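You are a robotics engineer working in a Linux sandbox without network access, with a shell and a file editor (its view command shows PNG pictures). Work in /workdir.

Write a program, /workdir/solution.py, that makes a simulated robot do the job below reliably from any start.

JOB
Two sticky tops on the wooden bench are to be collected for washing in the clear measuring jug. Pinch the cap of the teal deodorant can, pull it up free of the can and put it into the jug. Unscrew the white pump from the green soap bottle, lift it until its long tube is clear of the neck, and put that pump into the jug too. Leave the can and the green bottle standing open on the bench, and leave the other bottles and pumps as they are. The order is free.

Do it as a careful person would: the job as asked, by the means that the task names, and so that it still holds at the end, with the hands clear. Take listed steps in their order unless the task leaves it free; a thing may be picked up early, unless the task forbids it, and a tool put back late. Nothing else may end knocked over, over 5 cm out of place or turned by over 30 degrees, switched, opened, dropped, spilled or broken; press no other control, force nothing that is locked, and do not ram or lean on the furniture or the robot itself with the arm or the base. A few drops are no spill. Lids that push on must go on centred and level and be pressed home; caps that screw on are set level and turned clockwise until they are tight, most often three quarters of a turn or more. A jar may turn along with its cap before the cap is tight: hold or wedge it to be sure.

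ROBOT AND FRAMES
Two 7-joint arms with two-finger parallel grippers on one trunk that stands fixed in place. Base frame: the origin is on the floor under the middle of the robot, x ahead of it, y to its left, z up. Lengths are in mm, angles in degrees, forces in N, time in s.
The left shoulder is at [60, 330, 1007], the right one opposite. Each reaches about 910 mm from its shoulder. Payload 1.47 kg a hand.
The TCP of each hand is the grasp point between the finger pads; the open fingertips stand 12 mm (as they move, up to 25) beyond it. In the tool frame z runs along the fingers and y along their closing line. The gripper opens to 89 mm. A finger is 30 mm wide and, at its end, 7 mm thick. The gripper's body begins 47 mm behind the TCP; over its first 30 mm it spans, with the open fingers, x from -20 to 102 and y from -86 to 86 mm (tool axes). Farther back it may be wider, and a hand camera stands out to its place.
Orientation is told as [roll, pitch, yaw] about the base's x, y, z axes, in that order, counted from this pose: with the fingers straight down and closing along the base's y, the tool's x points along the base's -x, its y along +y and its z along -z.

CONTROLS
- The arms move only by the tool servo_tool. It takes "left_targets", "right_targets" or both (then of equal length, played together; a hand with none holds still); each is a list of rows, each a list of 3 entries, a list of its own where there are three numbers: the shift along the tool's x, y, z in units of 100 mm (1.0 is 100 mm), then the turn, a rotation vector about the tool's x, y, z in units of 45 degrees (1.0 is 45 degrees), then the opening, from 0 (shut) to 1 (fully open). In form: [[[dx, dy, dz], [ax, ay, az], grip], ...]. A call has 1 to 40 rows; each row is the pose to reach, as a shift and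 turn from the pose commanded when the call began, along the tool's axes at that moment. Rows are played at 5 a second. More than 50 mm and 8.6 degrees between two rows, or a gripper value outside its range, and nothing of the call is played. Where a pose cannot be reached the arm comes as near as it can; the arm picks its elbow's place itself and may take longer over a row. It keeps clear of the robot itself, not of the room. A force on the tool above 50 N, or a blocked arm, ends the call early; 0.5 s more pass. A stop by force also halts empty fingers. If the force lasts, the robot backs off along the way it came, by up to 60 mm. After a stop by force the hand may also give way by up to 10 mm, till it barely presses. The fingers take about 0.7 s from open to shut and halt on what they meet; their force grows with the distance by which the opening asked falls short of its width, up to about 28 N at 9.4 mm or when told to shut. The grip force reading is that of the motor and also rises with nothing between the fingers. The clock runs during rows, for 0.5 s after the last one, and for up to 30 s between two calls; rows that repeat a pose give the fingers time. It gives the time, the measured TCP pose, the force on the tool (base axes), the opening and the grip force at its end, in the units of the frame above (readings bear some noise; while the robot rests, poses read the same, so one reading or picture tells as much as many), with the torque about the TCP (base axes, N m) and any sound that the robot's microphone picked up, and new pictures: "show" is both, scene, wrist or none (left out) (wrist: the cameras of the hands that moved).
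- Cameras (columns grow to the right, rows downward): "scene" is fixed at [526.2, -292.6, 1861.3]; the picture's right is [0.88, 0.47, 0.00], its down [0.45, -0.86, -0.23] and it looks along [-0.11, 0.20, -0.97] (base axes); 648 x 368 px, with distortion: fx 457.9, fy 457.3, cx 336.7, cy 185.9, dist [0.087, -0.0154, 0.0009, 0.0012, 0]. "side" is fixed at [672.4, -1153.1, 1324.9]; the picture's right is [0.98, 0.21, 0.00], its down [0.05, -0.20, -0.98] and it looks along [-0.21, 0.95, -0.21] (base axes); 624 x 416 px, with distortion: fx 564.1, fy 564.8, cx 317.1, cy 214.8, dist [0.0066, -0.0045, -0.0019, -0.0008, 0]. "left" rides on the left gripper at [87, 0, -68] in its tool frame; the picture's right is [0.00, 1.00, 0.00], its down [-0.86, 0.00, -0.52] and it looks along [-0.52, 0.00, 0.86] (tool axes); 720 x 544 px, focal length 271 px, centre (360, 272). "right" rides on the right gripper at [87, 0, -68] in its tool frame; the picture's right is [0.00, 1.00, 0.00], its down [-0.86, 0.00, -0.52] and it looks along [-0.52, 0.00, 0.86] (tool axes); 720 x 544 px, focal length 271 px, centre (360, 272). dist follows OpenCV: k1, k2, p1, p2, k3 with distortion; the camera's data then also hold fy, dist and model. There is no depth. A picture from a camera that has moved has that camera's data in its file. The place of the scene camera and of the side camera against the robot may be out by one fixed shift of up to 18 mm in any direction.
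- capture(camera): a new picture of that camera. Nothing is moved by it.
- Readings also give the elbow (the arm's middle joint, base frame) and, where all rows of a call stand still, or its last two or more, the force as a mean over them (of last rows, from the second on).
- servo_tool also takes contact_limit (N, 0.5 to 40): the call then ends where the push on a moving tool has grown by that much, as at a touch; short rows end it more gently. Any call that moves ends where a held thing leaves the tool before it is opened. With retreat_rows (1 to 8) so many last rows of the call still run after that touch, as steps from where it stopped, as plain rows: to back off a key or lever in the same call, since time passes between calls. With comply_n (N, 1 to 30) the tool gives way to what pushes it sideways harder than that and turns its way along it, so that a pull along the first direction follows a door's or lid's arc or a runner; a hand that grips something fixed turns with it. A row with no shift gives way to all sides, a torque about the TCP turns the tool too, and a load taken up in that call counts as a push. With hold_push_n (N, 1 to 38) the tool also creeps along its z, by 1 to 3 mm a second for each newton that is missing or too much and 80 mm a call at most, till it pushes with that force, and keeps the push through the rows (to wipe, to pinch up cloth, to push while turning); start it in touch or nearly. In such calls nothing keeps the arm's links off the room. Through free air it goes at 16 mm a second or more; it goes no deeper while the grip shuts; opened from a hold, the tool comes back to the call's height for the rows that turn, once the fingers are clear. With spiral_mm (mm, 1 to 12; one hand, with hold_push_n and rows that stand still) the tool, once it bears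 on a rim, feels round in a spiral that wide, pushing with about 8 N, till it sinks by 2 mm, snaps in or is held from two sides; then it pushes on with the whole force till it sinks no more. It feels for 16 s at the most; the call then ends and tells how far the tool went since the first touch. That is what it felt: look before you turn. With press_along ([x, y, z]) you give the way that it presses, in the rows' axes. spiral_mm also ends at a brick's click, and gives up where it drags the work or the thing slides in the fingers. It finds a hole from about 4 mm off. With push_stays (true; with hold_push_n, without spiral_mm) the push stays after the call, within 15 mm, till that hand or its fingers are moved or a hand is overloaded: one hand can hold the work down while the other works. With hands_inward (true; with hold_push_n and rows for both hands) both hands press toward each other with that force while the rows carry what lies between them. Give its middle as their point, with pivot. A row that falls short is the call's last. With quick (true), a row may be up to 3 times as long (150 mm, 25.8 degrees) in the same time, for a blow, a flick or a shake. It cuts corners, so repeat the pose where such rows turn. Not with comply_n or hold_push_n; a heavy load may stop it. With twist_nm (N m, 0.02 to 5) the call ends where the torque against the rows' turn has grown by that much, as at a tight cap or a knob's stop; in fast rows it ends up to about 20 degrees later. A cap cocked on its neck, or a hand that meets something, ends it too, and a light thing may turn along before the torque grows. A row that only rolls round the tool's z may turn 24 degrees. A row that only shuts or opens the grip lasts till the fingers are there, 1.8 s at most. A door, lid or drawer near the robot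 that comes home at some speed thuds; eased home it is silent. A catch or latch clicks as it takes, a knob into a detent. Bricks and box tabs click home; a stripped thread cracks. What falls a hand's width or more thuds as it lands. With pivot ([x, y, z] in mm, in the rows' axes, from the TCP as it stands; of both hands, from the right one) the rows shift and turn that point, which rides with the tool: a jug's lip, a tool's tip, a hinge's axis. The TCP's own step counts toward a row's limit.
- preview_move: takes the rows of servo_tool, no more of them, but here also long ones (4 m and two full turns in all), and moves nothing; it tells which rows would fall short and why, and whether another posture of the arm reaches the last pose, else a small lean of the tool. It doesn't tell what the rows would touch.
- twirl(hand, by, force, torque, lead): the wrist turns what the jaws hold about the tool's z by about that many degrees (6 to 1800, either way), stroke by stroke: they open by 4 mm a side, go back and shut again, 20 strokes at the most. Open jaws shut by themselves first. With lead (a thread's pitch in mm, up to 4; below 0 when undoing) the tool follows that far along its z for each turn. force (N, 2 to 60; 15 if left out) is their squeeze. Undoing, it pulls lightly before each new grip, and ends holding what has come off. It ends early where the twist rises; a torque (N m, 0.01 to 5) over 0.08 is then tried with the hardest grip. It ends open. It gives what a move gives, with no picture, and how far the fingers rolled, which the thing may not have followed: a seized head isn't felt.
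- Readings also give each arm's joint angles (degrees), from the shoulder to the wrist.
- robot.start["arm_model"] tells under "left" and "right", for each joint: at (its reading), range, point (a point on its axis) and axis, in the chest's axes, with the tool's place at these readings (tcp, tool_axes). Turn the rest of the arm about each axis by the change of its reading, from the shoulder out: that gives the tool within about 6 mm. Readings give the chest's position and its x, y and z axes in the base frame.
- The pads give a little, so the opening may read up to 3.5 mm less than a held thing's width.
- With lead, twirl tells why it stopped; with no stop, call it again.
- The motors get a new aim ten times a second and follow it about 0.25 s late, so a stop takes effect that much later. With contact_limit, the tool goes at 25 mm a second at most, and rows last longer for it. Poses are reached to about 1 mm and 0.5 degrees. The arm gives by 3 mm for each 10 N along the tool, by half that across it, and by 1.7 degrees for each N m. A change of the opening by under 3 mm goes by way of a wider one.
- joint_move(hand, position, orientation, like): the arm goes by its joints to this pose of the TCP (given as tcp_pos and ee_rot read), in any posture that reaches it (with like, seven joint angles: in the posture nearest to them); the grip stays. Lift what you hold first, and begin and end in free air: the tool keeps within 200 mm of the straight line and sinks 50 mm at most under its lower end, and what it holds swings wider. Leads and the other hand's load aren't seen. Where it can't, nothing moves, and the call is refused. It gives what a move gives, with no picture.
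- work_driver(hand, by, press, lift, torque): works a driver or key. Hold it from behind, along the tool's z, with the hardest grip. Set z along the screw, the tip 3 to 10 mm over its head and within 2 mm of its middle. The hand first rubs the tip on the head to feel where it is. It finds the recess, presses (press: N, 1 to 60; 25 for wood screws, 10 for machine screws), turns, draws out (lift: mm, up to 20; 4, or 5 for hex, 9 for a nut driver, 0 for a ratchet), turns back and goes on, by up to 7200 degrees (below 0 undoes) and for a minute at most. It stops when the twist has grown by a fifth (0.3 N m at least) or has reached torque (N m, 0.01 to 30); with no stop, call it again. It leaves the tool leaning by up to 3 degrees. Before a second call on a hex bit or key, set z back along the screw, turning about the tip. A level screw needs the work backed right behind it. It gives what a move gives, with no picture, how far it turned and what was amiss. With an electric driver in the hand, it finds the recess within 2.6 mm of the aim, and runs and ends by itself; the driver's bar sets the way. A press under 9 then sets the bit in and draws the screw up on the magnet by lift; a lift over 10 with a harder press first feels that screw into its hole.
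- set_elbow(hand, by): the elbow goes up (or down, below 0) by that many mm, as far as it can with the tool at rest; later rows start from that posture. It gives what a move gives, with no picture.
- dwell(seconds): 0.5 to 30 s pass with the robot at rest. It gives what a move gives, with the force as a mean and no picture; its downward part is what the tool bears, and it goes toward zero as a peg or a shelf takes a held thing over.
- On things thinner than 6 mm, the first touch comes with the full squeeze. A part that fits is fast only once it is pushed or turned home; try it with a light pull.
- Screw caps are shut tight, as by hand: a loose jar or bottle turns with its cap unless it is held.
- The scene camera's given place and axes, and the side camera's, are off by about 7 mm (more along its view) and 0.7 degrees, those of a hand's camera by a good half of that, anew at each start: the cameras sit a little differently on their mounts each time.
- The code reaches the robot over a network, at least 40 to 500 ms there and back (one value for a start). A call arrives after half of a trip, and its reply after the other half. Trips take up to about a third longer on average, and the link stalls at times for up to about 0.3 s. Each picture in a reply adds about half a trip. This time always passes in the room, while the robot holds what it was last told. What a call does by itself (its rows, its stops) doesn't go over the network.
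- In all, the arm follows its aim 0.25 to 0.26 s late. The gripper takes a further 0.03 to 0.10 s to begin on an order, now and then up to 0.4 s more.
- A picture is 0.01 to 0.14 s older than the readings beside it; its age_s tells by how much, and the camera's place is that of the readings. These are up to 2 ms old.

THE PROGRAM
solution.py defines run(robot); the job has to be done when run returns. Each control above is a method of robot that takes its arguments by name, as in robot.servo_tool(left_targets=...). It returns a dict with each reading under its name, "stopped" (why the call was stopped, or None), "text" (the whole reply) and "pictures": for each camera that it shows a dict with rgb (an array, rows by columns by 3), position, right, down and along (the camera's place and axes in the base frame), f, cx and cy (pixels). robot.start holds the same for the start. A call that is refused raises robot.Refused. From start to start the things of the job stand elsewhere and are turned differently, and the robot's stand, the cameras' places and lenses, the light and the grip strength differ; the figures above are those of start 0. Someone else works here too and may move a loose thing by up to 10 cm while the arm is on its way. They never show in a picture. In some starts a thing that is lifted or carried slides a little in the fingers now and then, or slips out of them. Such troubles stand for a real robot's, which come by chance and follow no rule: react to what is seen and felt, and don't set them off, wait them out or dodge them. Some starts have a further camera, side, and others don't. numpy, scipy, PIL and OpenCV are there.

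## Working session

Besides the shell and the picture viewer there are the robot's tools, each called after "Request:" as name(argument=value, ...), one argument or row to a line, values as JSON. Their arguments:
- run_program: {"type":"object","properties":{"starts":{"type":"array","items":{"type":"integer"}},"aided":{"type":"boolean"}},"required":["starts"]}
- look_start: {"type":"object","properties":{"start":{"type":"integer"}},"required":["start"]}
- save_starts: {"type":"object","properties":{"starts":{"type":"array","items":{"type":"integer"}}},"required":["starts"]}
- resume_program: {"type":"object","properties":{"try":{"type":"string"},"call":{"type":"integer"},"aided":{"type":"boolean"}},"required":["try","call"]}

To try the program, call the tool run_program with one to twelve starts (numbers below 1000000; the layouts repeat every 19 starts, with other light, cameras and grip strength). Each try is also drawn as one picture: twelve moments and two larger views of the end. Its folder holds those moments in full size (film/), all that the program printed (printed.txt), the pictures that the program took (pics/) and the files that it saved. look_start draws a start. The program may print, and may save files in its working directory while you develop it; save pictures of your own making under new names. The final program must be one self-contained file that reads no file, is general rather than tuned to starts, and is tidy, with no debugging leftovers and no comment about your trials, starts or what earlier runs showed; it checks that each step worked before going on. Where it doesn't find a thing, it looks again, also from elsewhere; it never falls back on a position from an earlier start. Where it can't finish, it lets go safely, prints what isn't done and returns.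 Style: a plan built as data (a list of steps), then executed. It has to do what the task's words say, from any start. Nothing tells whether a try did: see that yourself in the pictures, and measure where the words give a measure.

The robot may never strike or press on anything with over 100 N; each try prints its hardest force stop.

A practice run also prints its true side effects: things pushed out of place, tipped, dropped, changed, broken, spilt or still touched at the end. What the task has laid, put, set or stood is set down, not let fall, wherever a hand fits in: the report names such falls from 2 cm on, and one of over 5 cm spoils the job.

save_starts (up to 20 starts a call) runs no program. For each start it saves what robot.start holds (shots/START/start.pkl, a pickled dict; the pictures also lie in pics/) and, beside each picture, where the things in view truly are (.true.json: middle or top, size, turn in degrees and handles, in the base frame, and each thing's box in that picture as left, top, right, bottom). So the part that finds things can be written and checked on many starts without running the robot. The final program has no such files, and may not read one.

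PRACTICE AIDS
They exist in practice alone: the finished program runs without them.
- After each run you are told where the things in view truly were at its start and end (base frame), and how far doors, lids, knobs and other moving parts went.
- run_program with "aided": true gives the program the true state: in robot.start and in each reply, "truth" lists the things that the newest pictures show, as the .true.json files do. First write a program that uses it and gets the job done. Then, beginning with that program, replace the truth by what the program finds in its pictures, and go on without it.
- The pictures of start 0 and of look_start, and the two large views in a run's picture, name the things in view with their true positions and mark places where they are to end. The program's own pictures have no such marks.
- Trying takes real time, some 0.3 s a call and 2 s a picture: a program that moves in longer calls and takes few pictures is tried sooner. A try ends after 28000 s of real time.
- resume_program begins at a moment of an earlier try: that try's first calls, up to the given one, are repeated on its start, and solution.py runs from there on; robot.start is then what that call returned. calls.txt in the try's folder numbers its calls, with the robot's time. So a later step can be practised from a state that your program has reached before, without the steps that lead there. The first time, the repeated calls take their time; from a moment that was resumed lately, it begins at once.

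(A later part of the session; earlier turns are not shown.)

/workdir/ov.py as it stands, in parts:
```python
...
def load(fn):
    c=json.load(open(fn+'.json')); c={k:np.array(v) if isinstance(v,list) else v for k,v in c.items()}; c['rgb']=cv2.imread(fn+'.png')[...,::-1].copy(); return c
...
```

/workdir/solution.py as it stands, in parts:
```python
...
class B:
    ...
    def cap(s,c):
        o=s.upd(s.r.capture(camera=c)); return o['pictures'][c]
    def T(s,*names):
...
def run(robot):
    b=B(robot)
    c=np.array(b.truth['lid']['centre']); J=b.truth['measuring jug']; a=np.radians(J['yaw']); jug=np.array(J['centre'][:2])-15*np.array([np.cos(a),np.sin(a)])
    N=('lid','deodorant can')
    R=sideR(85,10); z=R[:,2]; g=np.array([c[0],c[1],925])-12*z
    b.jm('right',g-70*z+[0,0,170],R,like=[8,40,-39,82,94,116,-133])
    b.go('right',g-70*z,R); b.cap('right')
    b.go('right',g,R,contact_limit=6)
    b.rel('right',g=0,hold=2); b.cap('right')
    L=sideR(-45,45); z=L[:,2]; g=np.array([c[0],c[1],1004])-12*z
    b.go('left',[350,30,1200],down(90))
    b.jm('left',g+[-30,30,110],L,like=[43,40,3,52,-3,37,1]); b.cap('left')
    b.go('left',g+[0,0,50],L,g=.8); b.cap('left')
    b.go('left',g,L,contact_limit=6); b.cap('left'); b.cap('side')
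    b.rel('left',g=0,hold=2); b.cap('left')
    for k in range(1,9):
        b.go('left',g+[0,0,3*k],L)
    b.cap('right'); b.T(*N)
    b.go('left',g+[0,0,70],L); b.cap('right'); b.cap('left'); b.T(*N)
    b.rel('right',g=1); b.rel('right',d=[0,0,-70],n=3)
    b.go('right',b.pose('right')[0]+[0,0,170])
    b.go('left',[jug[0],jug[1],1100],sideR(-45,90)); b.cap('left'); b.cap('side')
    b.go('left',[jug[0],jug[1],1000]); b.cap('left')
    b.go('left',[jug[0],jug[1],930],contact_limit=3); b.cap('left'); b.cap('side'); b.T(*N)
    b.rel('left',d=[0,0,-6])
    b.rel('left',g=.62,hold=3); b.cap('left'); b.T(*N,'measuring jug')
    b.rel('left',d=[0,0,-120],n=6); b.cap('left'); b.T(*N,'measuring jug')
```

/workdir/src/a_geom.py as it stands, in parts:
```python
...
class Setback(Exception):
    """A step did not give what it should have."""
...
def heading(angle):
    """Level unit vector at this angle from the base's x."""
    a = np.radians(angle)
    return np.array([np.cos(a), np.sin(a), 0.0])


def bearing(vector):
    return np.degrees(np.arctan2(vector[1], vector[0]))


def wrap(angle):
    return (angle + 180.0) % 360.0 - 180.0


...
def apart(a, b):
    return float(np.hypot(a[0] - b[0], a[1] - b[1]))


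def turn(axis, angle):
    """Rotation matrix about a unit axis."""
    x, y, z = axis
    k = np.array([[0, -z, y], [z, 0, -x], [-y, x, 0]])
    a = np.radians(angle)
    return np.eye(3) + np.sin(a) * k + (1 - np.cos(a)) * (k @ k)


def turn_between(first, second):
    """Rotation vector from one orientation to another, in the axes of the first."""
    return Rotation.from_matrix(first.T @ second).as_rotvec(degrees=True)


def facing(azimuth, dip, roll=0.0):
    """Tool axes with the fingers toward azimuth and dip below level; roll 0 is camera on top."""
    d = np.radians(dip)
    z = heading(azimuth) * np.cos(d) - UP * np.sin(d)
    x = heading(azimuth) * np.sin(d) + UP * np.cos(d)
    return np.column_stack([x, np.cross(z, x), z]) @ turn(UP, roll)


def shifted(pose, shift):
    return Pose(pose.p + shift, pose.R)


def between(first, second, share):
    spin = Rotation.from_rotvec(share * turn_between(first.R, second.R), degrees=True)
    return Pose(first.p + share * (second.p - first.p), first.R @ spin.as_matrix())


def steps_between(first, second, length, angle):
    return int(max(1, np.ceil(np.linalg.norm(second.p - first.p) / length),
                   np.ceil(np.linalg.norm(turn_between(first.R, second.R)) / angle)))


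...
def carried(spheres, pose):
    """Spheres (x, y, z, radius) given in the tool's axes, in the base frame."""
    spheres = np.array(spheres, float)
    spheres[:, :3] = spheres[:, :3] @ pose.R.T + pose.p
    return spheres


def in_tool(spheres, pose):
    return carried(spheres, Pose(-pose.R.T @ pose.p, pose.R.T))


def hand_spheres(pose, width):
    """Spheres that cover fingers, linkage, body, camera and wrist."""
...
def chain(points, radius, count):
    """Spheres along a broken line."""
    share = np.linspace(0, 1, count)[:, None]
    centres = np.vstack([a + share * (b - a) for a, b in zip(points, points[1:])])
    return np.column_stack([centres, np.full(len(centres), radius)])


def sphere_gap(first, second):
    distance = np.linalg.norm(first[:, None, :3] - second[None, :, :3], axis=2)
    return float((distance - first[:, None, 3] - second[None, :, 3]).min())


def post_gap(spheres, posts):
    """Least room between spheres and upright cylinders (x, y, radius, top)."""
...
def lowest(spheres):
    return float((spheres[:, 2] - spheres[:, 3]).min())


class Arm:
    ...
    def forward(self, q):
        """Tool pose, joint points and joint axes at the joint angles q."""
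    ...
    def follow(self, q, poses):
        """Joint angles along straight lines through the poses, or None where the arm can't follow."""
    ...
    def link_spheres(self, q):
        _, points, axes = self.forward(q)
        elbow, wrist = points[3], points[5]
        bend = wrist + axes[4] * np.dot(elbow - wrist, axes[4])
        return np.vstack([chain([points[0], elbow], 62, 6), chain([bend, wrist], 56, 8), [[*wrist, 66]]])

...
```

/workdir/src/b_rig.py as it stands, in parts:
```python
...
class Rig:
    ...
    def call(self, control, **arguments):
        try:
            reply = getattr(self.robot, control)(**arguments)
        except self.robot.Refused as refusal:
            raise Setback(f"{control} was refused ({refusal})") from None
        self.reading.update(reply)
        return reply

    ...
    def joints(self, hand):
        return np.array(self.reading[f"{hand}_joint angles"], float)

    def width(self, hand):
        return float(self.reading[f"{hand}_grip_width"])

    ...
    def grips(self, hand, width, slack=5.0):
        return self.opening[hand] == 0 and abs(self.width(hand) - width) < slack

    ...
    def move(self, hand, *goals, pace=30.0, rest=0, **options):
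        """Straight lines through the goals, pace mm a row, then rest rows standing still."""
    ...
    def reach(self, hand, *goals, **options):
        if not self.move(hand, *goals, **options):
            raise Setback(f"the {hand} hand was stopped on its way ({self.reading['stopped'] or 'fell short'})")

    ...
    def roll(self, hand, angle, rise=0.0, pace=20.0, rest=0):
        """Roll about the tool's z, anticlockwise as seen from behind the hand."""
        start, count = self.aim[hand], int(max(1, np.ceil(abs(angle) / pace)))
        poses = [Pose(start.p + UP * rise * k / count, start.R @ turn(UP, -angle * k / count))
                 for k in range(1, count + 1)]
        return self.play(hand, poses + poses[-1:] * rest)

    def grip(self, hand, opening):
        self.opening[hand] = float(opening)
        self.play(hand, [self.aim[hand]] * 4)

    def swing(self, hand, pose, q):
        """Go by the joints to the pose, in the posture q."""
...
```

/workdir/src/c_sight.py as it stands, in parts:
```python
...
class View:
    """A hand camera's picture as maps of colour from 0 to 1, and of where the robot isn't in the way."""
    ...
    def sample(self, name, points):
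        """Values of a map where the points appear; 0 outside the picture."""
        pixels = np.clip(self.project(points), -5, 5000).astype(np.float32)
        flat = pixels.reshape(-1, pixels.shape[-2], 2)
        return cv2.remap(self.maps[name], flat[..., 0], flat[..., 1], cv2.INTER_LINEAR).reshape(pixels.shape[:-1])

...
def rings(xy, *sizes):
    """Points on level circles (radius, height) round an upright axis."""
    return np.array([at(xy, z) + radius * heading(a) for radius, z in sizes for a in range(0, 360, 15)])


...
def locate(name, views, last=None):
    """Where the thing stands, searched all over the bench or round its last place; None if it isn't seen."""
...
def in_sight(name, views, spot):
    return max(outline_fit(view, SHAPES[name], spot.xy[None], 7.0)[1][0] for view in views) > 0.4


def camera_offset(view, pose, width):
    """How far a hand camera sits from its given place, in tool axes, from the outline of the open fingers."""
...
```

```bash
cd /workdir && cat > src/d_plan.py <<'E'


# ---------------------------------------------------------------- choosing holds

Take = namedtuple("Take", "room grasp way_out q_high swept")
Hold = namedtuple("Hold", "room holder xy grasp q_high take")
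Drop = namedtuple("Drop", "entry release")
STAND_OFF = 50.0
SWING_HEIGHT = BENCH + 285
PINCH_OPENING, COLLAR_OPENING = 70.0, 52.0
LEAST_ROOM, AMPLE_ROOM = 4.0, 22.0


def posts_of(name, spot):
    """Upright cylinders (x, y, radius, top) that cover a standing thing."""
    parts = {
        "can": [(0, CAN_RADIUS, CAP_TOP)],
        "blue bottle": [(0, BOTTLE_RADIUS, BOTTLE_NECK)],
        "bottle": [(0, BOTTLE_RADIUS, BOTTLE_NECK), (0, 16, PUMP_TOP), (20, 10, PUMP_TOP),
                   (NOZZLE_REACH - 8, 8, PUMP_TOP)],
        "jug": [(0, JUG_RADIUS + 1, JUG_RIM), (-55, 18, JUG_RIM), (72, 11, JUG_RIM - 6), (94, 11, JUG_RIM - 12)],
    }[name]
    return [(*(spot.xy + reach * heading(spot.angle)[:2]), radius, top) for reach, radius, top in parts]


def cap_spheres(spot):
    return np.array([[*at(spot.xy, (CAP_BOTTOM + CAP_TOP) / 2), 32.0]])


def pump_spheres(spot):
    """Tube, collar, head and nozzle of the pump on its bottle; the first sphere is the tube's tip."""
    head = at(spot.xy, PUMP_TOP - 7)
    return np.vstack([chain([at(spot.xy, COLLAR_GRIP - TUBE_BELOW_TCP + 4), at(spot.xy, BOTTLE_NECK - 20)], 4, 7),
                      [[*at(spot.xy, BOTTLE_NECK - 4), 18], [*head, 13]],
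                      chain([head, head + (NOZZLE_REACH - 6) * heading(spot.angle)], 7, 4)])


def side_grasp(xy, height, azimuth, dip):
    """The thing's axis lies between the front halves of the pads."""
    rot = facing(azimuth, dip)
    return Pose(at(xy, height) - 11 * rot[:, 2], rot)


def stand_off(grasp):
    return shifted(grasp, -STAND_OFF * heading(bearing(grasp.R[:, 2])))


def raised(pose, height):
    return Pose(at(pose.p, height), pose.R)


def side_way_out(grasp):
    back = stand_off(grasp)
    return [back, raised(back, SWING_HEIGHT - 60), raised(back, SWING_HEIGHT)]


def track_room(arm, track, width, posts):
    """Least room between an arm along a track and the posts, the bench and the things lying on it."""
    return min(min(post_gap(arm.spheres(q, width), posts), lowest(arm.link_spheres(q)) - CLUTTER_TOP + 15)
               for q in track)


def side_grasps(arm, xy, stances, posts):
    """Side grasps of a standing thing, from the robot's side of it, as (room, grasp)."""
    outward = bearing(at(xy, 0) - arm.shoulder)
    grasps = [side_grasp(xy, height, azimuth, dip) for azimuth in range(-100, 101, 10) for height, dip in stances
              if abs(wrap(azimuth - outward)) < 115]
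    return [(min(post_gap(hand_spheres(between(grasp, stand_off(grasp), share), FULL_OPEN), posts)
                 for share in (0, 0.5, 1)), grasp) for grasp in grasps]


def holder_posture(arm, grasp, posts):
    """The best way down to a side grasp as (room, joints up high, joints when holding), or None."""
    best = None
    for q in arm.postures(grasp):
        track = arm.follow(q, side_way_out(grasp))
        if track is None:
            continue
        track = np.array(track)
        spare = min((track - arm.low).min(), (arm.high - track).min())
        straight_wrist = np.abs(track[:, 5]).min() < 15
        room = min(track_room(arm, track, FULL_OPEN, posts), 12 + 2 * spare)
        if not straight_wrist and (best is None or room > best[0]):
            best = (room, track[-1], q)
    return best


def cap_takes(arm, spot, posts):
    """Ways to pinch the cap; the way out leads straight up till it is off, then up and back along the hand."""
    found = []
    outward = bearing(at(spot.xy, 0) - arm.shoulder)
    for dip, swerve in [(90, s) for s in (0, -30, 30, -60, 60)] + [(d, s) for d in (70, 55, 42) for s in (0, -20, 20)]:
        rot = facing(outward + swerve, dip)
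        grasp = Pose(at(spot.xy, CAP_TOP - 16) - 10 * rot[:, 2], rot)
        way_out = [shifted(grasp, 45 * UP), shifted(grasp, 65 * UP - 45 * rot[:, 2])]
        for q in arm.postures(grasp)[:1]:
            track = arm.follow(q, way_out)
            if track is not None and min(q[5] for q in track) > 10:
                swept = np.vstack([arm.spheres(q, PINCH_OPENING) for q in track])
                found.append(Take(post_gap(swept, posts), grasp, way_out, track[-1], swept))
    return found


def collar_takes(arm, spot, posts):
    """Ways to grip the collar, the nozzle between the fingers and half a turn left in the wrist."""
    found = []
    for skew in (0, -14, 14):
        for azimuth in (spot.angle + skew, spot.angle + skew + 180):
            grasp = Pose(at(spot.xy, COLLAR_GRIP), facing(azimuth, 90))
            way_out = [shifted(grasp, 60 * UP), shifted(grasp, 160 * UP)]
            stroke = [Pose(grasp.p, turn(UP, a) @ grasp.R) for a in (90, 180)]
            for q in arm.postures(grasp):
                up, around = arm.follow(q, way_out), arm.follow(q, stroke)
                if up is not None and around is not None:
                    swept = np.vstack([arm.spheres(q, COLLAR_OPENING) for q in up + around])
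                    found.append(Take(post_gap(swept, posts), grasp, way_out, up[-1], swept))
        if found:
            break
    return found


def choose_hold(arms, holder, item, spot, posts):
    """The pair of a side grasp and a grasp of the top that leaves most room, or None."""
    takes = item.takes(arms[OTHER[holder]], spot, posts)
    pairs = []
    for room, grasp in side_grasps(arms[holder], spot.xy, item.stances, posts) if takes else []:
        hand = hand_spheres(grasp, item.body_width)
        pairs += [(min(room, take.room, sphere_gap(hand, take.swept) + item.hand_allowance), room, grasp, take)
                  for take in takes if room > LEAST_ROOM]
    best, postures = None, {}
    for bound, _, grasp, take in sorted(pairs, key=lambda pair: -min(pair[0], AMPLE_ROOM) - 0.01 * min(pair[1], 80)):
        if bound < LEAST_ROOM or (best and best.room >= min(bound, AMPLE_ROOM) - 1):
            break
        if id(grasp) not in postures:
            postures[id(grasp)] = holder_posture(arms[holder], grasp, posts)
        if postures[id(grasp)]:
            room, q_high, q_holding = postures[id(grasp)]
            room = min(bound, room, sphere_gap(arms[holder].link_spheres(q_holding), take.swept) - 5)
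            if room > LEAST_ROOM and (best is None or room > best.room):
                best = Hold(room, holder, spot.xy, grasp, q_high, take)
    return best


def best_hold(arms, item, spot, posts):
    return choose_hold(arms, "right", item, spot, posts) or choose_hold(arms, "left", item, spot, posts)


def wall_gap(spheres, jug):
    """Room between each of the spheres and the wall of the jug."""
    off = np.linalg.norm(spheres[..., :2] - jug.xy, axis=-1)
    wall = np.interp(spheres[..., 2], [BENCH, JUG_RIM], [JUG_FOOT_RADIUS, JUG_RADIUS]) - 1
    return np.hypot(off - wall, np.maximum(spheres[..., 2] - JUG_RIM, 0)) - 1 - spheres[..., 3]


def lowering(rot, xy, load, opening, jug):
    """Entry and release pose for lowering the load into the jug at xy, or None where it doesn't go in."""
    level = Pose(at(xy, 0), rot)
    body = carried(load, level)
    spheres = np.vstack([body, hand_spheres(level, opening)])
    heights = np.arange(JUG_RIM + 20 - lowest(body), JUG_FLOOR - lowest(body) - 2, -2.0)
    gaps = wall_gap(spheres + heights[:, None, None] * [0, 0, 1, 0], jug).min(axis=1)
    free = heights[:np.argmax(np.r_[gaps, 0] < 3)]
    deepest = body[np.argmin(body[:, 2] - body[:, 3])]
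    if not len(free) or free[-1] + body[:, 2].max() > JUG_RIM + 30 or apart(deepest, jug.xy) > JUG_FOOT_RADIUS:
        return None
    return Drop(raised(level, free[0]), raised(level, free[-1]))


def drops(now, load, opening, jug, cost):
    """Ways to lower the load into the jug, the cheapest first."""
    found = []
    for tilt, lean in [(0, 0)] + [(t, a) for t in (14, 24, 34, 44) for a in range(0, 360, 30)]:
        for azimuth in range(0, 360, 45):
            rot = turn(heading(lean - 90), tilt) @ facing(azimuth, 90)
            swivel = np.linalg.norm(turn_between(now.R, rot))
            for back in (-8, 0, 8, 16, 24) if swivel < 140 else ():
                drop = lowering(rot, jug.xy - back * heading(lean)[:2], load, opening, jug)
                if drop:
                    found.append((cost(carried(load, drop.release)) + 0.1 * tilt + 0.04 * swivel, drop))
    return [drop for _, drop in sorted(found, key=lambda entry: entry[0])]
E
cat > src/e_job.py <<'E'


# ---------------------------------------------------------------- the state of the work

Item = namedtuple("Item", "top body top_width body_width opening stances hand_allowance takes spheres")
CAP = Item("cap", "can", 2 * CAN_RADIUS, 2 * CAN_RADIUS, PINCH_OPENING, [(BENCH + 88, 4), (BENCH + 75, 14)], 10,
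           cap_takes, cap_spheres)
PUMP = Item("pump", "bottle", COLLAR_WIDTH, 2 * BOTTLE_RADIUS, COLLAR_OPENING, [(BENCH + 59, 4)], 30,
            collar_takes, pump_spheres)
Load = namedtuple("Load", "hand spheres")
ON, IN_HAND, FALLEN, IN_JUG = "on", "in a hand", "fallen", "in the jug"
LOOKOUTS = [((350, 480, 1270), 130), ((330, 300, 1300), 150), ((480, 420, 1230), 100)]
MOVED = 12.0


class Job:
    """What is known of the things, and what the hands are doing."""

    def __init__(self, robot):
        self.rig = Rig(robot)
        self.state = {CAP.top: ON, PUMP.top: ON}
        self.spots, self.homes = {}, {}
        self.trail = {hand: [] for hand in HANDS}
        self.hold = self.load = None
        self.camera_offsets = {hand: np.zeros(3) for hand in HANDS}
        pictures = robot.start["pictures"]
        for hand in HANDS:
            self.camera_offsets[hand] = camera_offset(self.view(hand, pictures[hand]), self.rig.pose(hand),
                                                      self.rig.width(hand))
        self.update([self.view(hand, pictures[hand]) for hand in HANDS])

    def view(self, hand, picture=None):
        picture = picture or self.rig.call("capture", camera=hand)["pictures"][hand]
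        spheres = [self.rig.spheres(h) for h in HANDS]
        if self.load:
            spheres.append(carried(self.load.spheres, self.rig.pose(self.load.hand)))
        return View(picture, self.rig.pose(hand).R @ self.camera_offsets[hand], np.vstack(spheres))

    def look(self):
        return [self.view(hand) for hand in HANDS]

    def update(self, views):
        """Find the things anew; gives the names of those that were seen."""
        seen = []
        for name in SHAPES:
            last = self.spots.get(name)
            if (name == CAP.body and self.state[CAP.top] != ON) or (last and not in_sight(name, views, last)):
                continue
            spot = locate(name, views, last)
            if spot:
                if last is None or apart(spot.xy, last.xy) > MOVED:
                    self.homes[name] = spot.xy
                self.spots[name] = spot
                seen.append(name)
        return seen

    def confirm(self, name):
        """Look again: the thing must be seen, and nothing may have been moved."""
        before = dict(self.spots)
        if name not in self.update(self.look()):
            raise Setback(f"the {name} is not seen where it stood")
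        for other, spot in before.items():
            if apart(spot.xy, self.spots[other].xy) > MOVED + 10 * (other != name):
                raise Setback(f"the {other} stands elsewhere now")

    def posts(self, *leave_out):
        return [post for name, spot in self.spots.items() if name not in leave_out for post in posts_of(name, spot)]

    def advance(self, hand, pose, **options):
        """Move on to the pose, keeping the way back."""
        self.trail[hand].append(self.rig.aim[hand])
        self.rig.reach(hand, pose, **options)

    def retrace(self, hand):
        trail, self.trail[hand] = self.trail[hand], []
        if trail:
            self.rig.reach(hand, *trail[::-1])

    def park(self, hand, lookout=LOOKOUTS[0]):
        (x, y, z), azimuth = lookout
        pose = Pose(np.array([x, SIDE[hand] * y, z], float), facing(SIDE[hand] * azimuth, 90))
        if steps_between(self.rig.aim[hand], pose, 5, 5) > 1:
            self.rig.swing(hand, pose, self.rig.arms[hand].postures(pose)[0])
        if self.rig.opening[hand] < FULL_OPEN:
            self.rig.grip(hand, FULL_OPEN)

    def touch_down(self, hand, depth):
        """Lower the hand gently by up to depth; True if it touched something."""
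        return not self.rig.shift(hand, -depth * UP, pace=2.0, contact_limit=2.5)

    def relax(self, hand):
        """Give way to the force between the hands."""
        for _ in range(4):
            force = self.rig.force(hand)
            if np.linalg.norm(force) < 2.0:
                return
            self.rig.shift(hand, np.clip(0.3 * force, -3, 3), rest=2)

    def check_load(self):
        hand = self.load.hand
        if self.rig.width(hand) < 4:
            self.load = None
            raise Setback(f"the {hand} hand has lost what it carried")


# ---------------------------------------------------------------- steps

def find(job, item):
    """Look for the thing and the jug, from other places too."""
    wanted = {item.body, "jug"}
    for lookout in LOOKOUTS:
        for hand in HANDS:
            job.park(hand, lookout)
        wanted -= set(job.update(job.look()))
        if not wanted:
            break
        for name in wanted:
            job.spots.pop(name, None)
    for hand in HANDS:
        job.park(hand)
    if wanted:
        raise Setback("can't find the " + " or the ".join(sorted(wanted)))


def roomier_place(job, item):
    """The nearest bare place where the thing can be held, with the hand and the grasp that take it there."""
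    arms, spot, posts = job.rig.arms, job.spots[item.body], job.posts(item.body)
    views = job.look()
    takes = sorted(((hand, take) for hand in HANDS for take in item.takes(arms[hand], spot, posts)),
                   key=lambda entry: -min(entry[1].room, AMPLE_ROOM))
    for shift in [reach * heading(a) for reach in (25, 42, 70, 100) for a in range(0, 360, 45)]:
        new = Spot(spot.xy + shift[:2], spot.angle)
        swept = chain([at(spot.xy, BENCH + 50) + 0.3 * shift, at(new.xy, BENCH + 50)], item.body_width / 2, 5)
        ground = rings(new.xy, (item.body_width / 2 + 5, BENCH), (item.body_width / 4, BENCH))
        ground = ground[np.linalg.norm(ground[:, :2] - spot.xy, axis=1) > item.body_width / 2 + 8]
        bare = np.max([view.sample("wood", ground) * view.sample("open", ground) for view in views], axis=0)
        if post_gap(swept, posts) < 8 or bare.mean() < 0.7:
            continue
        hold = best_hold(arms, item, new, posts)
        for hand, take in takes if hold and hold.room > 2 * LEAST_ROOM else []:
            there = [shifted(pose, shift) for pose in [take.grasp] + take.way_out]
            track = arms[hand].follow(take.q_high, [take.grasp] + there)
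            if track and track_room(arms[hand], track, item.opening, posts) > LEAST_ROOM:
                return shift, hand, take
    raise Setback(f"there is no room to hold the {item.body}")


def close_on_top(job, item, hand, take, xy):
    """Come down on the top from the end of the take's way out; the take was planned for a thing at xy."""
    rig = job.rig
    rig.swing(hand, take.way_out[-1], take.q_high)
    rig.grip(hand, item.opening)
    for pose in take.way_out[-2::-1] + [take.grasp]:
        if job.hold is None:
            job.confirm(item.body)
        job.advance(hand, shifted(pose, at(job.spots[item.body].xy - xy, 0)),
                    **({"contact_limit": 5} if pose is take.grasp else {}))
    rig.grip(hand, 0)
    if not rig.grips(hand, item.top_width):
        raise Setback(f"the fingers closed to {rig.width(hand):.0f} mm, which is not the {item.top}")


def make_room(job, item):
    """Where two hands can't get at the thing, stand it a little to one side."""
    rig, spot = job.rig, job.spots[item.body]
    if best_hold(rig.arms, item, spot, job.posts(item.body)):
        return
    shift, hand, take = roomier_place(job, item)
    close_on_top(job, item, hand, take, spot.xy)
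    rig.shift(hand, 4 * UP)
    arrived = rig.shift(hand, shift, pace=10.0)
    job.trail[hand] = [shifted(pose, shift) for pose in job.trail[hand]]
    job.touch_down(hand, 15)
    job.spots[item.body] = Spot(job.spots[item.body].xy + shift[:2], spot.angle)
    rig.grip(hand, item.opening)
    job.retrace(hand)
    job.park(hand)
    if not arrived:
        raise Setback(f"the {item.body} did not get to its new place")


def hold_body(job, item):
    rig = job.rig
    hold = best_hold(rig.arms, item, job.spots[item.body], job.posts(item.body))
    if hold is None:
        raise Setback(f"there is no room to hold the {item.body}")
    hand, way_in = hold.holder, side_way_out(hold.grasp)[::-1] + [hold.grasp]
    rig.swing(hand, way_in[0], hold.q_high)
    for pose in way_in[1:]:
        job.confirm(item.body)
        job.advance(hand, shifted(pose, at(job.spots[item.body].xy - hold.xy, 0)),
                    **({"contact_limit": 6} if pose is hold.grasp else {}))
    job.confirm(item.body)
    rig.grip(hand, 0)
    if not rig.grips(hand, item.body_width):
        raise Setback(f"the fingers closed to {rig.width(hand):.0f} mm, which is not the {item.body}")
    job.hold = hold
    # Closing has centred the thing between the fingers.
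    spot, pose = job.spots[item.body], rig.pose(hand)
    across = pose.R[:2, 1]
    job.spots[item.body] = Spot(spot.xy + across * np.dot(pose.p[:2] - spot.xy, across), spot.angle)


def grip_top(job, item):
    hand = OTHER[job.hold.holder]
    close_on_top(job, item, hand, job.hold.take, job.hold.xy)
    job.load = Load(hand, in_tool(item.spheres(job.spots[item.body]), job.rig.pose(hand)))
    job.relax(hand)


def lift_clear(job, item, rise):
    """Take the loosened top up by rise and on along the way out, and see that both hands still have their part."""
    rig, hand, holder = job.rig, job.load.hand, job.hold.holder
    rig.reach(hand, shifted(rig.aim[hand], rise * UP), pace=8.0, rest=2, contact_limit=25)
    if np.linalg.norm(rig.force(hand)) > 3 or not rig.grips(holder, item.body_width):
        raise Setback(f"the {item.top} did not come free of the {item.body}")
    job.state[item.top] = IN_HAND
    way_out, job.trail[hand] = job.trail[hand][0], []
    rig.move(hand, Pose(way_out.p, rig.aim[hand].R))
    job.check_load()


def pull_cap(job, item):
    lift_clear(job, item, 45.0)


def comes_free(job, hand):
    """Try the pump with a light pull; where it is still fast, ease it back."""
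    rig = job.rig
    rig.shift(hand, 4 * UP, pace=2.0, rest=3)
    if rig.force(hand)[2] > -1.5:
        return True
    rig.shift(hand, -4 * UP)
    return False


def unscrew_pump(job, item):
    """Half turns anticlockwise, following the thread; between them the hand goes back above the nozzle."""
    rig, hand = job.rig, job.load.hand
    for _ in range(8):
        for angle in (40, 50, 90):
            if not rig.roll(hand, angle, rise=THREAD_LEAD * angle / 360, rest=2):
                raise Setback("the hand was stopped while it turned the pump")
            job.relax(hand)
        if comes_free(job, hand):
            return lift_clear(job, item, 30.0)
        rig.grip(hand, item.opening)
        rig.reach(hand, shifted(rig.aim[hand], 55 * UP))
        rig.roll(hand, -180, pace=23.0)
        rig.reach(hand, shifted(rig.aim[hand], -55 * UP), contact_limit=5)
        rig.grip(hand, 0)
        if not rig.grips(hand, item.top_width):
            raise Setback("the fingers did not close on the collar again")
        job.load = Load(hand, job.load.spheres * [-1, -1, 1, 1])
    raise Setback("the pump does not come unscrewed")


def way_home(job, item):
    """The shift that takes a thing that was stood aside back toward its place, as far as the hand has room."""
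    rig, hand = job.rig, job.hold.holder
    gone = at(job.homes[item.body] - job.spots[item.body].xy, 0)
    for share in (1.0, 0.8, 0.6, 0.4) if np.linalg.norm(gone) > 35 else ():
        there = shifted(rig.aim[hand], share * gone)
        track = rig.arms[hand].follow(rig.joints(hand), [there] + side_way_out(there))
        if track and track_room(rig.arms[hand], track, FULL_OPEN, job.posts(item.body)) > LEAST_ROOM:
            return share * gone
    return np.zeros(3)


def make_way(job, poses):
    """Take the loaded hand toward the jug, to where the other can leave through the poses."""
    rig, hand = job.rig, job.load.hand
    arm, other, now = rig.arms[hand], rig.arms[OTHER[hand]], rig.aim[hand]
    leaving = other.follow(rig.joints(OTHER[hand]), poses) or [rig.joints(OTHER[hand])]
    swept = np.vstack([other.spheres(q, FULL_OPEN) for q in leaving])
    holding = rig.spheres(OTHER[hand])

    def loaded(q):
        return np.vstack([arm.spheres(q, rig.width(hand)), carried(job.load.spheres, arm.forward(q)[0])])

    room_now = min(sphere_gap(loaded(rig.joints(hand)), holding), 15.0)
    places = [now] + [shifted(now, reach * heading(a)) for reach in (40, 80, 130, 190, 260) for a in range(0, 360, 30)]
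    for pose in sorted(places, key=lambda pose: 1.2 * apart(pose.p, now.p) + apart(pose.p, job.spots["jug"].xy)):
        track = arm.follow(rig.joints(hand), [pose]) if pose.p[0] > WORK_AREA[0][0] + 90 else None
        if (track and sphere_gap(loaded(track[-1]), swept) > 20
                and min(sphere_gap(loaded(q), holding) for q in track) > room_now - 2):
            rig.move(hand, pose)
            return


def release_body(job, item):
    """Stand the thing on the bench, in its own place, and take the holding hand away."""
    if job.hold is None:
        return
    rig, hand = job.rig, job.hold.holder
    shift = way_home(job, item)
    there = shifted(rig.aim[hand], shift)
    if job.load:
        make_way(job, [there] + side_way_out(there))
    if shift.any():
        rig.move(hand, shifted(rig.aim[hand], 3 * UP), shifted(there, 3 * UP), pace=10.0)
        job.spots[item.body] = Spot(job.spots[item.body].xy + shift[:2], job.spots[item.body].angle)
    if not job.touch_down(hand, 30):
        print(f"The {item.body} was not felt to stand on the bench.")
    job.hold = None
    job.trail[hand] = side_way_out(rig.aim[hand])[:0:-1] + [raised(stand_off(there), rig.aim[hand].p[2] + 3)]
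    rig.grip(hand, FULL_OPEN)
    job.retrace(hand)
    job.park(hand)


def choose_drop(job, item):
    rig, hand = job.rig, job.load.hand
    arm, jug, posts = rig.arms[hand], job.spots["jug"], job.posts("jug", item.body)

    def cost(spheres):
        leaning = 0 if item is CAP else abs(apart(spheres[0], jug.xy) - 36)
        return lowest(spheres) + leaning

    for drop in drops(rig.aim[hand], job.load.spheres, rig.width(hand) + 12, jug, cost)[:150]:
        over = raised(drop.entry, max(drop.entry.p[2], rig.aim[hand].p[2] - 20))
        for way in ([over, drop.entry, drop.release], [drop.entry, drop.release]):
            track = arm.follow(rig.joints(hand), way)
            if track and min(q[5] for q in track) > 10 and track_room(arm, track, rig.width(hand), posts) > LEAST_ROOM:
                return way
    raise Setback(f"the {hand} hand finds no way into the jug")


def put_in_jug(job, item):
    rig, hand = job.rig, job.load.hand
    job.check_load()
    job.update(job.look())
    planned, way = job.spots["jug"].xy, choose_drop(job, item)
    rig.move(hand, *way[:-1], pace=20.0)
    job.check_load()
    job.confirm("jug")
    release = shifted(way[-1], at(job.spots["jug"].xy - planned, 0))
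    rig.move(hand, raised(release, rig.aim[hand].p[2]))
    job.advance(hand, shifted(release, 22 * UP), pace=5.0, contact_limit=4)
    if job.touch_down(hand, 22):
        rig.shift(hand, 2 * UP)
    job.check_load()
    rig.grip(hand, rig.width(hand) + 10)
    job.load = None
    job.state[item.top] = IN_JUG
    job.retrace(hand)
    job.look()
    job.park(hand)


def pick_up(job, item):
    raise Setback("fallen")


def recover(job, item):
    """After a setback: stand what is held on the bench, and bring the hands up into free air."""
    rig = job.rig
    if job.state[item.top] == IN_HAND and (job.load is None or rig.width(job.load.hand) < 4):
        job.state[item.top] = FALLEN
    if job.state[item.top] != IN_HAND:
        job.load = None
    for hand in HANDS:
        if job.hold and hand == job.hold.holder:
            continue
        if not (job.load and hand == job.load.hand) and rig.opening[hand] == 0:
            rig.grip(hand, min(FULL_OPEN, max(rig.width(hand) + 20, item.opening)))
        job.retrace(hand)
        if not (job.load and hand == job.load.hand):
            job.park(hand)
    release_body(job, item)


# ---------------------------------------------------------------- the plan

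Step = namedtuple("Step", "text item state action")
PLAN = [
    Step("find the can and the jug", CAP, ON, find),
    Step("make room to hold the can", CAP, ON, make_room),
    Step("hold the can", CAP, ON, hold_body),
    Step("pinch the cap", CAP, ON, grip_top),
    Step("pull the cap up off the can", CAP, ON, pull_cap),
    Step("leave the can standing", CAP, IN_HAND, release_body),
    Step("pick up the fallen cap", CAP, FALLEN, pick_up),
    Step("put the cap into the jug", CAP, IN_HAND, put_in_jug),
    Step("find the green bottle and the jug", PUMP, ON, find),
    Step("make room to hold the bottle", PUMP, ON, make_room),
    Step("hold the bottle", PUMP, ON, hold_body),
    Step("grip the collar of the pump", PUMP, ON, grip_top),
    Step("unscrew the pump and lift its tube clear", PUMP, ON, unscrew_pump),
    Step("leave the bottle standing", PUMP, IN_HAND, release_body),
    Step("pick up the fallen pump", PUMP, FALLEN, pick_up),
    Step("put the pump into the jug", PUMP, IN_HAND, put_in_jug),
]
TRIES = 4


def carry_out(job, item):
    """Do the steps that the item's state calls for; after a setback, take them up again from the first."""
    for _ in range(TRIES):
        try:
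            for step in PLAN:
                if step.item is item and step.state == job.state[item.top]:
                    print(step.text)
                    step.action(job, item)
            return
        except Setback as setback:
            print(f"Setback: {setback}.")
            recover(job, item)


def run(robot):
    job = Job(robot)
    for item in (CAP, PUMP):
        carry_out(job, item)
    print(job.state)
E
cat > src/z_dev.py <<'E'


# ---- development only
_log = open("log.txt", "w")
_truth = {}
_print = print
def print(*a):
    _print(*a); _log.write("## " + " ".join(map(str, a)) + "\n"); _log.flush()
def _f(v, n=0): return ",".join(f"{a:.{n}f}" for a in v)
def _note(reply):
    seen = set()
    for o in reply.get("truth") or []:
        n = o["name"]
        if n not in ("deodorant can", "lid", "measuring jug", "soap bottle", "soap pump"): continue
        c = np.array(o["centre"], float)
        if n == "measuring jug": c = c - 14.6 * heading(o["yaw"])
        key = (n, tuple(o["size"]))
        k = sum(1 for s in seen if s[0] == key); seen.add((key, k))
        old = _truth.setdefault(key, [])
        d = [np.linalg.norm(c - p) + 0.3 * abs(o["tilt"] - t) for p, t in old]
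        if not d or min(d) > 2.5:
            old.append((c, o["tilt"])); _log.write(f"      TRUE {n} {_f(c)} yaw {o['yaw']} tilt {o['tilt']}\n")
_call = Rig.call
_n = [0]
def _logged(self, control, **arguments):
    reply = _call(self, control, **arguments); _n[0] += 1
    L = self.reading
    h = arguments.get("hand") or arguments.get("camera") or ("left" if "left_targets" in arguments else "right")
    if control == "capture": _log.write(f"{_n[0]} capture {h}\n")
    else:
        o = OTHER[h]
        ex = [l for l in reply["text"].split("\n") if l and not l.startswith(("left", "right", "time_s", "chest"))]
        _log.write(f"{_n[0]} t{L['time_s']:.0f} {control[:5]} {h[0]} p {_f(L[h+'_tcp_pos'],1)} r {_f(L[h+'_ee_rot'])} F {_f(L[h+'_contact_force'],1)} M {_f(L[h+'_moment'],2)} w {L[h+'_grip_width']} q {_f(L[h+'_joint angles'])} | {_f(L[o+'_contact_force'])} w {L[o+'_grip_width']} {ex or ''}\n")
    _note(reply); _log.flush()
    return reply
Rig.call = _logged
_update = Job.update
def _logged_update(self, views):
    seen = _update(self, views)
    _log.write("      SEEN " + "; ".join(f"{n} {_f(self.spots[n].xy,1)} {self.spots[n].angle:.0f}" for n in seen) + "\n")
    return seen
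Job.update = _logged_update
_run = run
def run(robot):
    _note(robot.start)
    _run(robot)
E
cat > mk.sh <<'E'
#!/bin/bash
# usage: mk.sh [dev]
cd /workdir
if [ "$1" = dev ]; then cat src/[a-e]_*.py src/z_dev.py > solution.py; else cat src/[a-e]_*.py > solution.py; fi
python3 -m py_compile solution.py && wc -l solution.py
E
chmod +x mk.sh; ./mk.sh dev
cat > tplan.py <<'E'
import pickle,json,time,sys,glob
for f in sorted(glob.glob('src/[a-e]_*.py')): exec(open(f).read())
np.set_printoptions(precision=0,suppress=True,linewidth=200)
def truth(i):
    T={}
    for c in('scene','left','right'):
        for o in json.load(open(f'shots/{i}/pics/000_{c}.true.json'))['things']: T.setdefault(o['name'],o)
    J=T['measuring jug']; b=np.array(T['soap bottle']['centre'][:2])
    return {'can':Spot(np.array(T['deodorant can']['centre'][:2]),0),'bottle':Spot(b,90),'jug':Spot(np.array(J['centre'][:2])-14.6*heading(J['yaw'])[:2],J['yaw']),'blue bottle':Spot(b+[170,-100],0)}
s=pickle.load(open('shots/0/start.pkl','rb'))
arms={h:Arm(s['arm_model'][h],np.array(s['chest position']),s['chest axes']) for h in HANDS}
def show(h):
    if h is None: return 'None'
    z=h.grasp.R[:,2]; t=h.take.grasp.R
    return f'{h.holder} az {bearing(z):.0f} z {h.grasp.p[2]:.0f} room {h.room:.0f} top x {bearing(t[:,0]):.0f} dip {np.degrees(np.arcsin(min(1,-t[2,2]))):.0f}'
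if __name__=='__main__':
  for h in HANDS:
    for (x,y,z),az in LOOKOUTS: print(h,arms[h].postures(Pose(np.array([x,SIDE[h]*y,z],float),facing(SIDE[h]*az,90))))
  for i in range(19):
    T=truth(i); out=[]
    for item in (CAP,PUMP):
        t=time.time(); P=[p for n,sp in T.items() if n!=item.body for p in posts_of(n,sp)]
        out.append(show(best_hold(arms,item,T[item.body],P))+f' {time.time()-t:.1f}s')
    print(i,' | '.join(out))
E
python3 tplan.py
```

```text
1165 solution.py
left [array([-31., -16.,   2.,  81.,   1., 115., 102.])]
left [array([ -5., -21.,   7.,  79.,   3., 122., 153.])]
left [array([ -9.,  -1.,  -3.,  73.,  -0., 107.,  88.])]
right [array([-31., -16.,   2.,  81.,   1., 115., 102.])]
right [array([ -5., -21.,   7.,  79.,   3., 122., 153.])]
right [array([ -9.,  -1.,  -3.,  73.,  -0., 107.,  88.])]
0 right az 30 z 939 room 27 top x -65 dip 42 1.1s | right az -40 z 910 room 25 top x -90 dip 90 0.5s
1 right az 30 z 939 room 22 top x -64 dip 55 1.2s | right az -30 z 910 room 26 top x -90 dip 90 0.5s
2 right az 70 z 939 room 28 top x -61 dip 90 1.5s | right az -20 z 910 room 25 top x -90 dip 90 0.4s
3 right az 30 z 939 room 27 top x -61 dip 42 0.8s | right az -30 z 910 room 26 top x -90 dip 90 0.4s
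4 right az 40 z 939 room 27 top x -53 dip 42 0.8s | right az -30 z 910 room 26 top x -90 dip 90 0.4s
5 right az 20 z 939 room 27 top x -76 dip 42 0.8s | right az -20 z 910 room 25 top x -90 dip 90 0.4s
6 right az 100 z 939 room 43 top x -44 dip 70 0.5s | None 0.8s
7 right az 60 z 939 room 27 top x -59 dip 70 0.5s | right az -40 z 910 room 25 top x -90 dip 90 0.3s
8 right az 90 z 939 room 36 top x -39 dip 42 0.9s | right az -30 z 910 room 26 top x -90 dip 90 0.4s
9 right az 100 z 939 room 19 top x -46 dip 70 0.5s | right az -30 z 910 room 26 top x -90 dip 90 0.4s
10 right az 50 z 939 room 29 top x -69 dip 70 0.6s | right az -30 z 910 room 26 top x -90 dip 90 0.4s
11 right az 40 z 939 room 27 top x -63 dip 55 1.1s | right az -20 z 910 room 25 top x -90 dip 90 0.7s
12 right az 40 z 939 room 26 top x -57 dip 55 1.3s | right az -20 z 910 room 25 top x -90 dip 90 0.7s
13 right az 30 z 939 room 22 top x -63 dip 55 1.1s | right az -30 z 910 room 26 top x -90 dip 90 0.4s
14 right az 40 z 939 room 27 top x -65 dip 55 0.7s | right az -30 z 910 room 26 top x -90 dip 90 0.5s
15 right az 20 z 939 room 27 top x -75 dip 42 0.9s | right az -30 z 910 room 26 top x -90 dip 90 0.4s
16 right az 50 z 939 room 22 top x -52 dip 70 1.6s | right az -20 z 910 room 25 top x -90 dip 90 0.5s
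17 None 2.9s | right az -30 z 910 room 26 top x -90 dip 90 0.5s
18 right az 70 z 939 room 24 top x -76 dip 70 0.9s | right az -40 z 910 room 25 top x -90 dip 90 0.6s
```

```bash
cd /workdir && python3 - <<'E'
p='src/d_plan.py'; s=open(p).read()
s=s.replace('''        pairs += [(min(room, take.room, sphere_gap(hand, take.swept) + item.hand_allowance), room, grasp, take)
                  for take in takes if room > LEAST_ROOM]
''','''        detour = abs(wrap(bearing(grasp.R[:, 2]) - bearing(grasp.p - arms[holder].shoulder)))
        pairs += [(min(room, take.room, sphere_gap(hand, take.swept) + item.hand_allowance), detour, grasp, take)
                  for take in takes if room > LEAST_ROOM]
''')
s=s.replace('''sorted(pairs, key=lambda pair: -min(pair[0], AMPLE_ROOM) - 0.01 * min(pair[1], 80)):
        if bound < LEAST_ROOM or (best and best.room >= min(bound, AMPLE_ROOM) - 1):
            break
''','''sorted(pairs, key=lambda pair: 0.1 * pair[1] - min(pair[0], 2 * AMPLE_ROOM)):
        if bound < LEAST_ROOM or (best and best.room >= min(bound, AMPLE_ROOM) - 1):
            continue
''')
open(p,'w').write(s)
E
python3 tplan.py | tail -19; ./mk.sh dev
```

```text
0 right az 70 z 939 room 40 top x -65 dip 42 1.0s | right az -10 z 910 room 27 top x -90 dip 90 0.2s
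1 right az 70 z 939 room 43 top x -84 dip 55 1.2s | right az -20 z 910 room 25 top x -90 dip 90 0.3s
2 right az -20 z 939 room 22 top x -31 dip 90 1.4s | right az 30 z 910 room 26 top x -90 dip 90 0.6s
3 right az 90 z 939 room 41 top x -61 dip 42 1.4s | right az -10 z 910 room 27 top x -90 dip 90 0.2s
4 right az 100 z 939 room 41 top x -53 dip 42 0.9s | right az 30 z 910 room 24 top x -90 dip 90 0.4s
5 right az 90 z 928 room 45 top x -76 dip 42 0.8s | right az 30 z 910 room 26 top x -90 dip 90 0.4s
6 right az 80 z 939 room 43 top x -64 dip 70 0.5s | None 0.7s
7 right az 70 z 939 room 38 top x -79 dip 70 0.5s | right az 10 z 910 room 27 top x -90 dip 90 0.2s
8 right az 80 z 939 room 40 top x -59 dip 42 0.8s | right az 30 z 910 room 24 top x -90 dip 90 0.4s
9 right az 100 z 939 room 19 top x -46 dip 70 0.5s | right az 30 z 910 room 24 top x -90 dip 90 0.3s
10 right az 80 z 939 room 44 top x -69 dip 70 0.6s | right az -10 z 910 room 27 top x -90 dip 90 0.2s
11 right az 90 z 939 room 43 top x -63 dip 55 0.7s | right az -10 z 910 room 27 top x -90 dip 90 0.2s
12 right az 90 z 928 room 45 top x -77 dip 55 0.8s | right az -10 z 910 room 27 top x -90 dip 90 0.2s
13 right az 70 z 939 room 43 top x -83 dip 55 0.8s | right az -10 z 910 room 27 top x -90 dip 90 0.2s
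14 right az 100 z 928 room 44 top x -65 dip 42 0.6s | right az -10 z 910 room 27 top x -90 dip 90 0.2s
15 right az 90 z 928 room 45 top x -75 dip 42 0.8s | right az 10 z 910 room 27 top x -90 dip 90 0.3s
16 right az 80 z 939 room 44 top x -72 dip 70 0.7s | right az 10 z 910 room 26 top x -90 dip 90 0.2s
17 None 3.7s | right az -10 z 910 room 27 top x -90 dip 90 0.3s
18 right az 50 z 939 room 24 top x -76 dip 70 0.8s | right az 10 z 910 room 27 top x -90 dip 90 0.4s
1166 solution.py
```

Request:
run_program(
  starts=[0],
  aided=true,
)

```text
start 0: the program ran to its end; ended at 123 s after 68 calls; force stops 0; side effects: none; picture: runs/006_start0/film.png
truly, at the start (base frame, mm): deodorant can middle [655.0, -259.0, 927.0], turned 15.0 degrees; lid middle [655.0, -259.0, 994.0], turned 15.0 degrees; measuring jug middle [412.0, -52.0, 922.0], turned 72.0 degrees; soap bottle middle [500.0, 130.0, 906.0], turned 90.0 degrees; soap pump middle [500.0, 130.0, 915.0], turned 90.0 degrees; soap pump head middle [500.0, 137.0, 990.0], slid to -0.0 (shut 0.0, open 12.0)
truly, at the end (base frame, mm): deodorant can middle [655.0, -259.0, 927.0], turned 15.0 degrees; lid middle [419.0, -77.0, 878.0], turned 44.0 degrees; measuring jug middle [412.0, -52.0, 922.0], turned 73.0 degrees; soap bottle middle [500.0, 130.0, 906.0], turned 90.0 degrees; soap pump middle [500.0, 130.0, 915.0], turned 90.0 degrees
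truly, parts that move: soap pump head slides from 0 (shut) to 12 (open) mm: -0 at the start, -0 to -0 on the way, -0 at the end; second drawer chest drawer slides from 0 (shut) to 575 (open) mm: 0 at the start, 0 to 0 on the way, 0 at the end; pump sleeve turns from 0 (shut) to 360 (open) degrees: -0 at the start, -0 to -0 on the way, -0 at the end
find the can and the jug
make room to hold the can
hold the can
pinch the cap
pull the cap up off the can
leave the can standing
put the cap into the jug
find the green bottle and the jug
make room to hold the bottle
hold the bottle
Setback: the bottle stands elsewhere now.
find the green bottle and the jug
make room to hold the bottle
hold the bottle
Setback: the bottle stands elsewhere now.
find the green bottle and the jug
make room to hold the bottle
hold the bottle
Setback: the bottle stands elsewhere now.
find the green bottle and the jug
make room to hold the bottle
hold the bottle
Setback: the bottle stands elsewhere now.
{'cap': 'in the jug', 'pump': 'on'}
```

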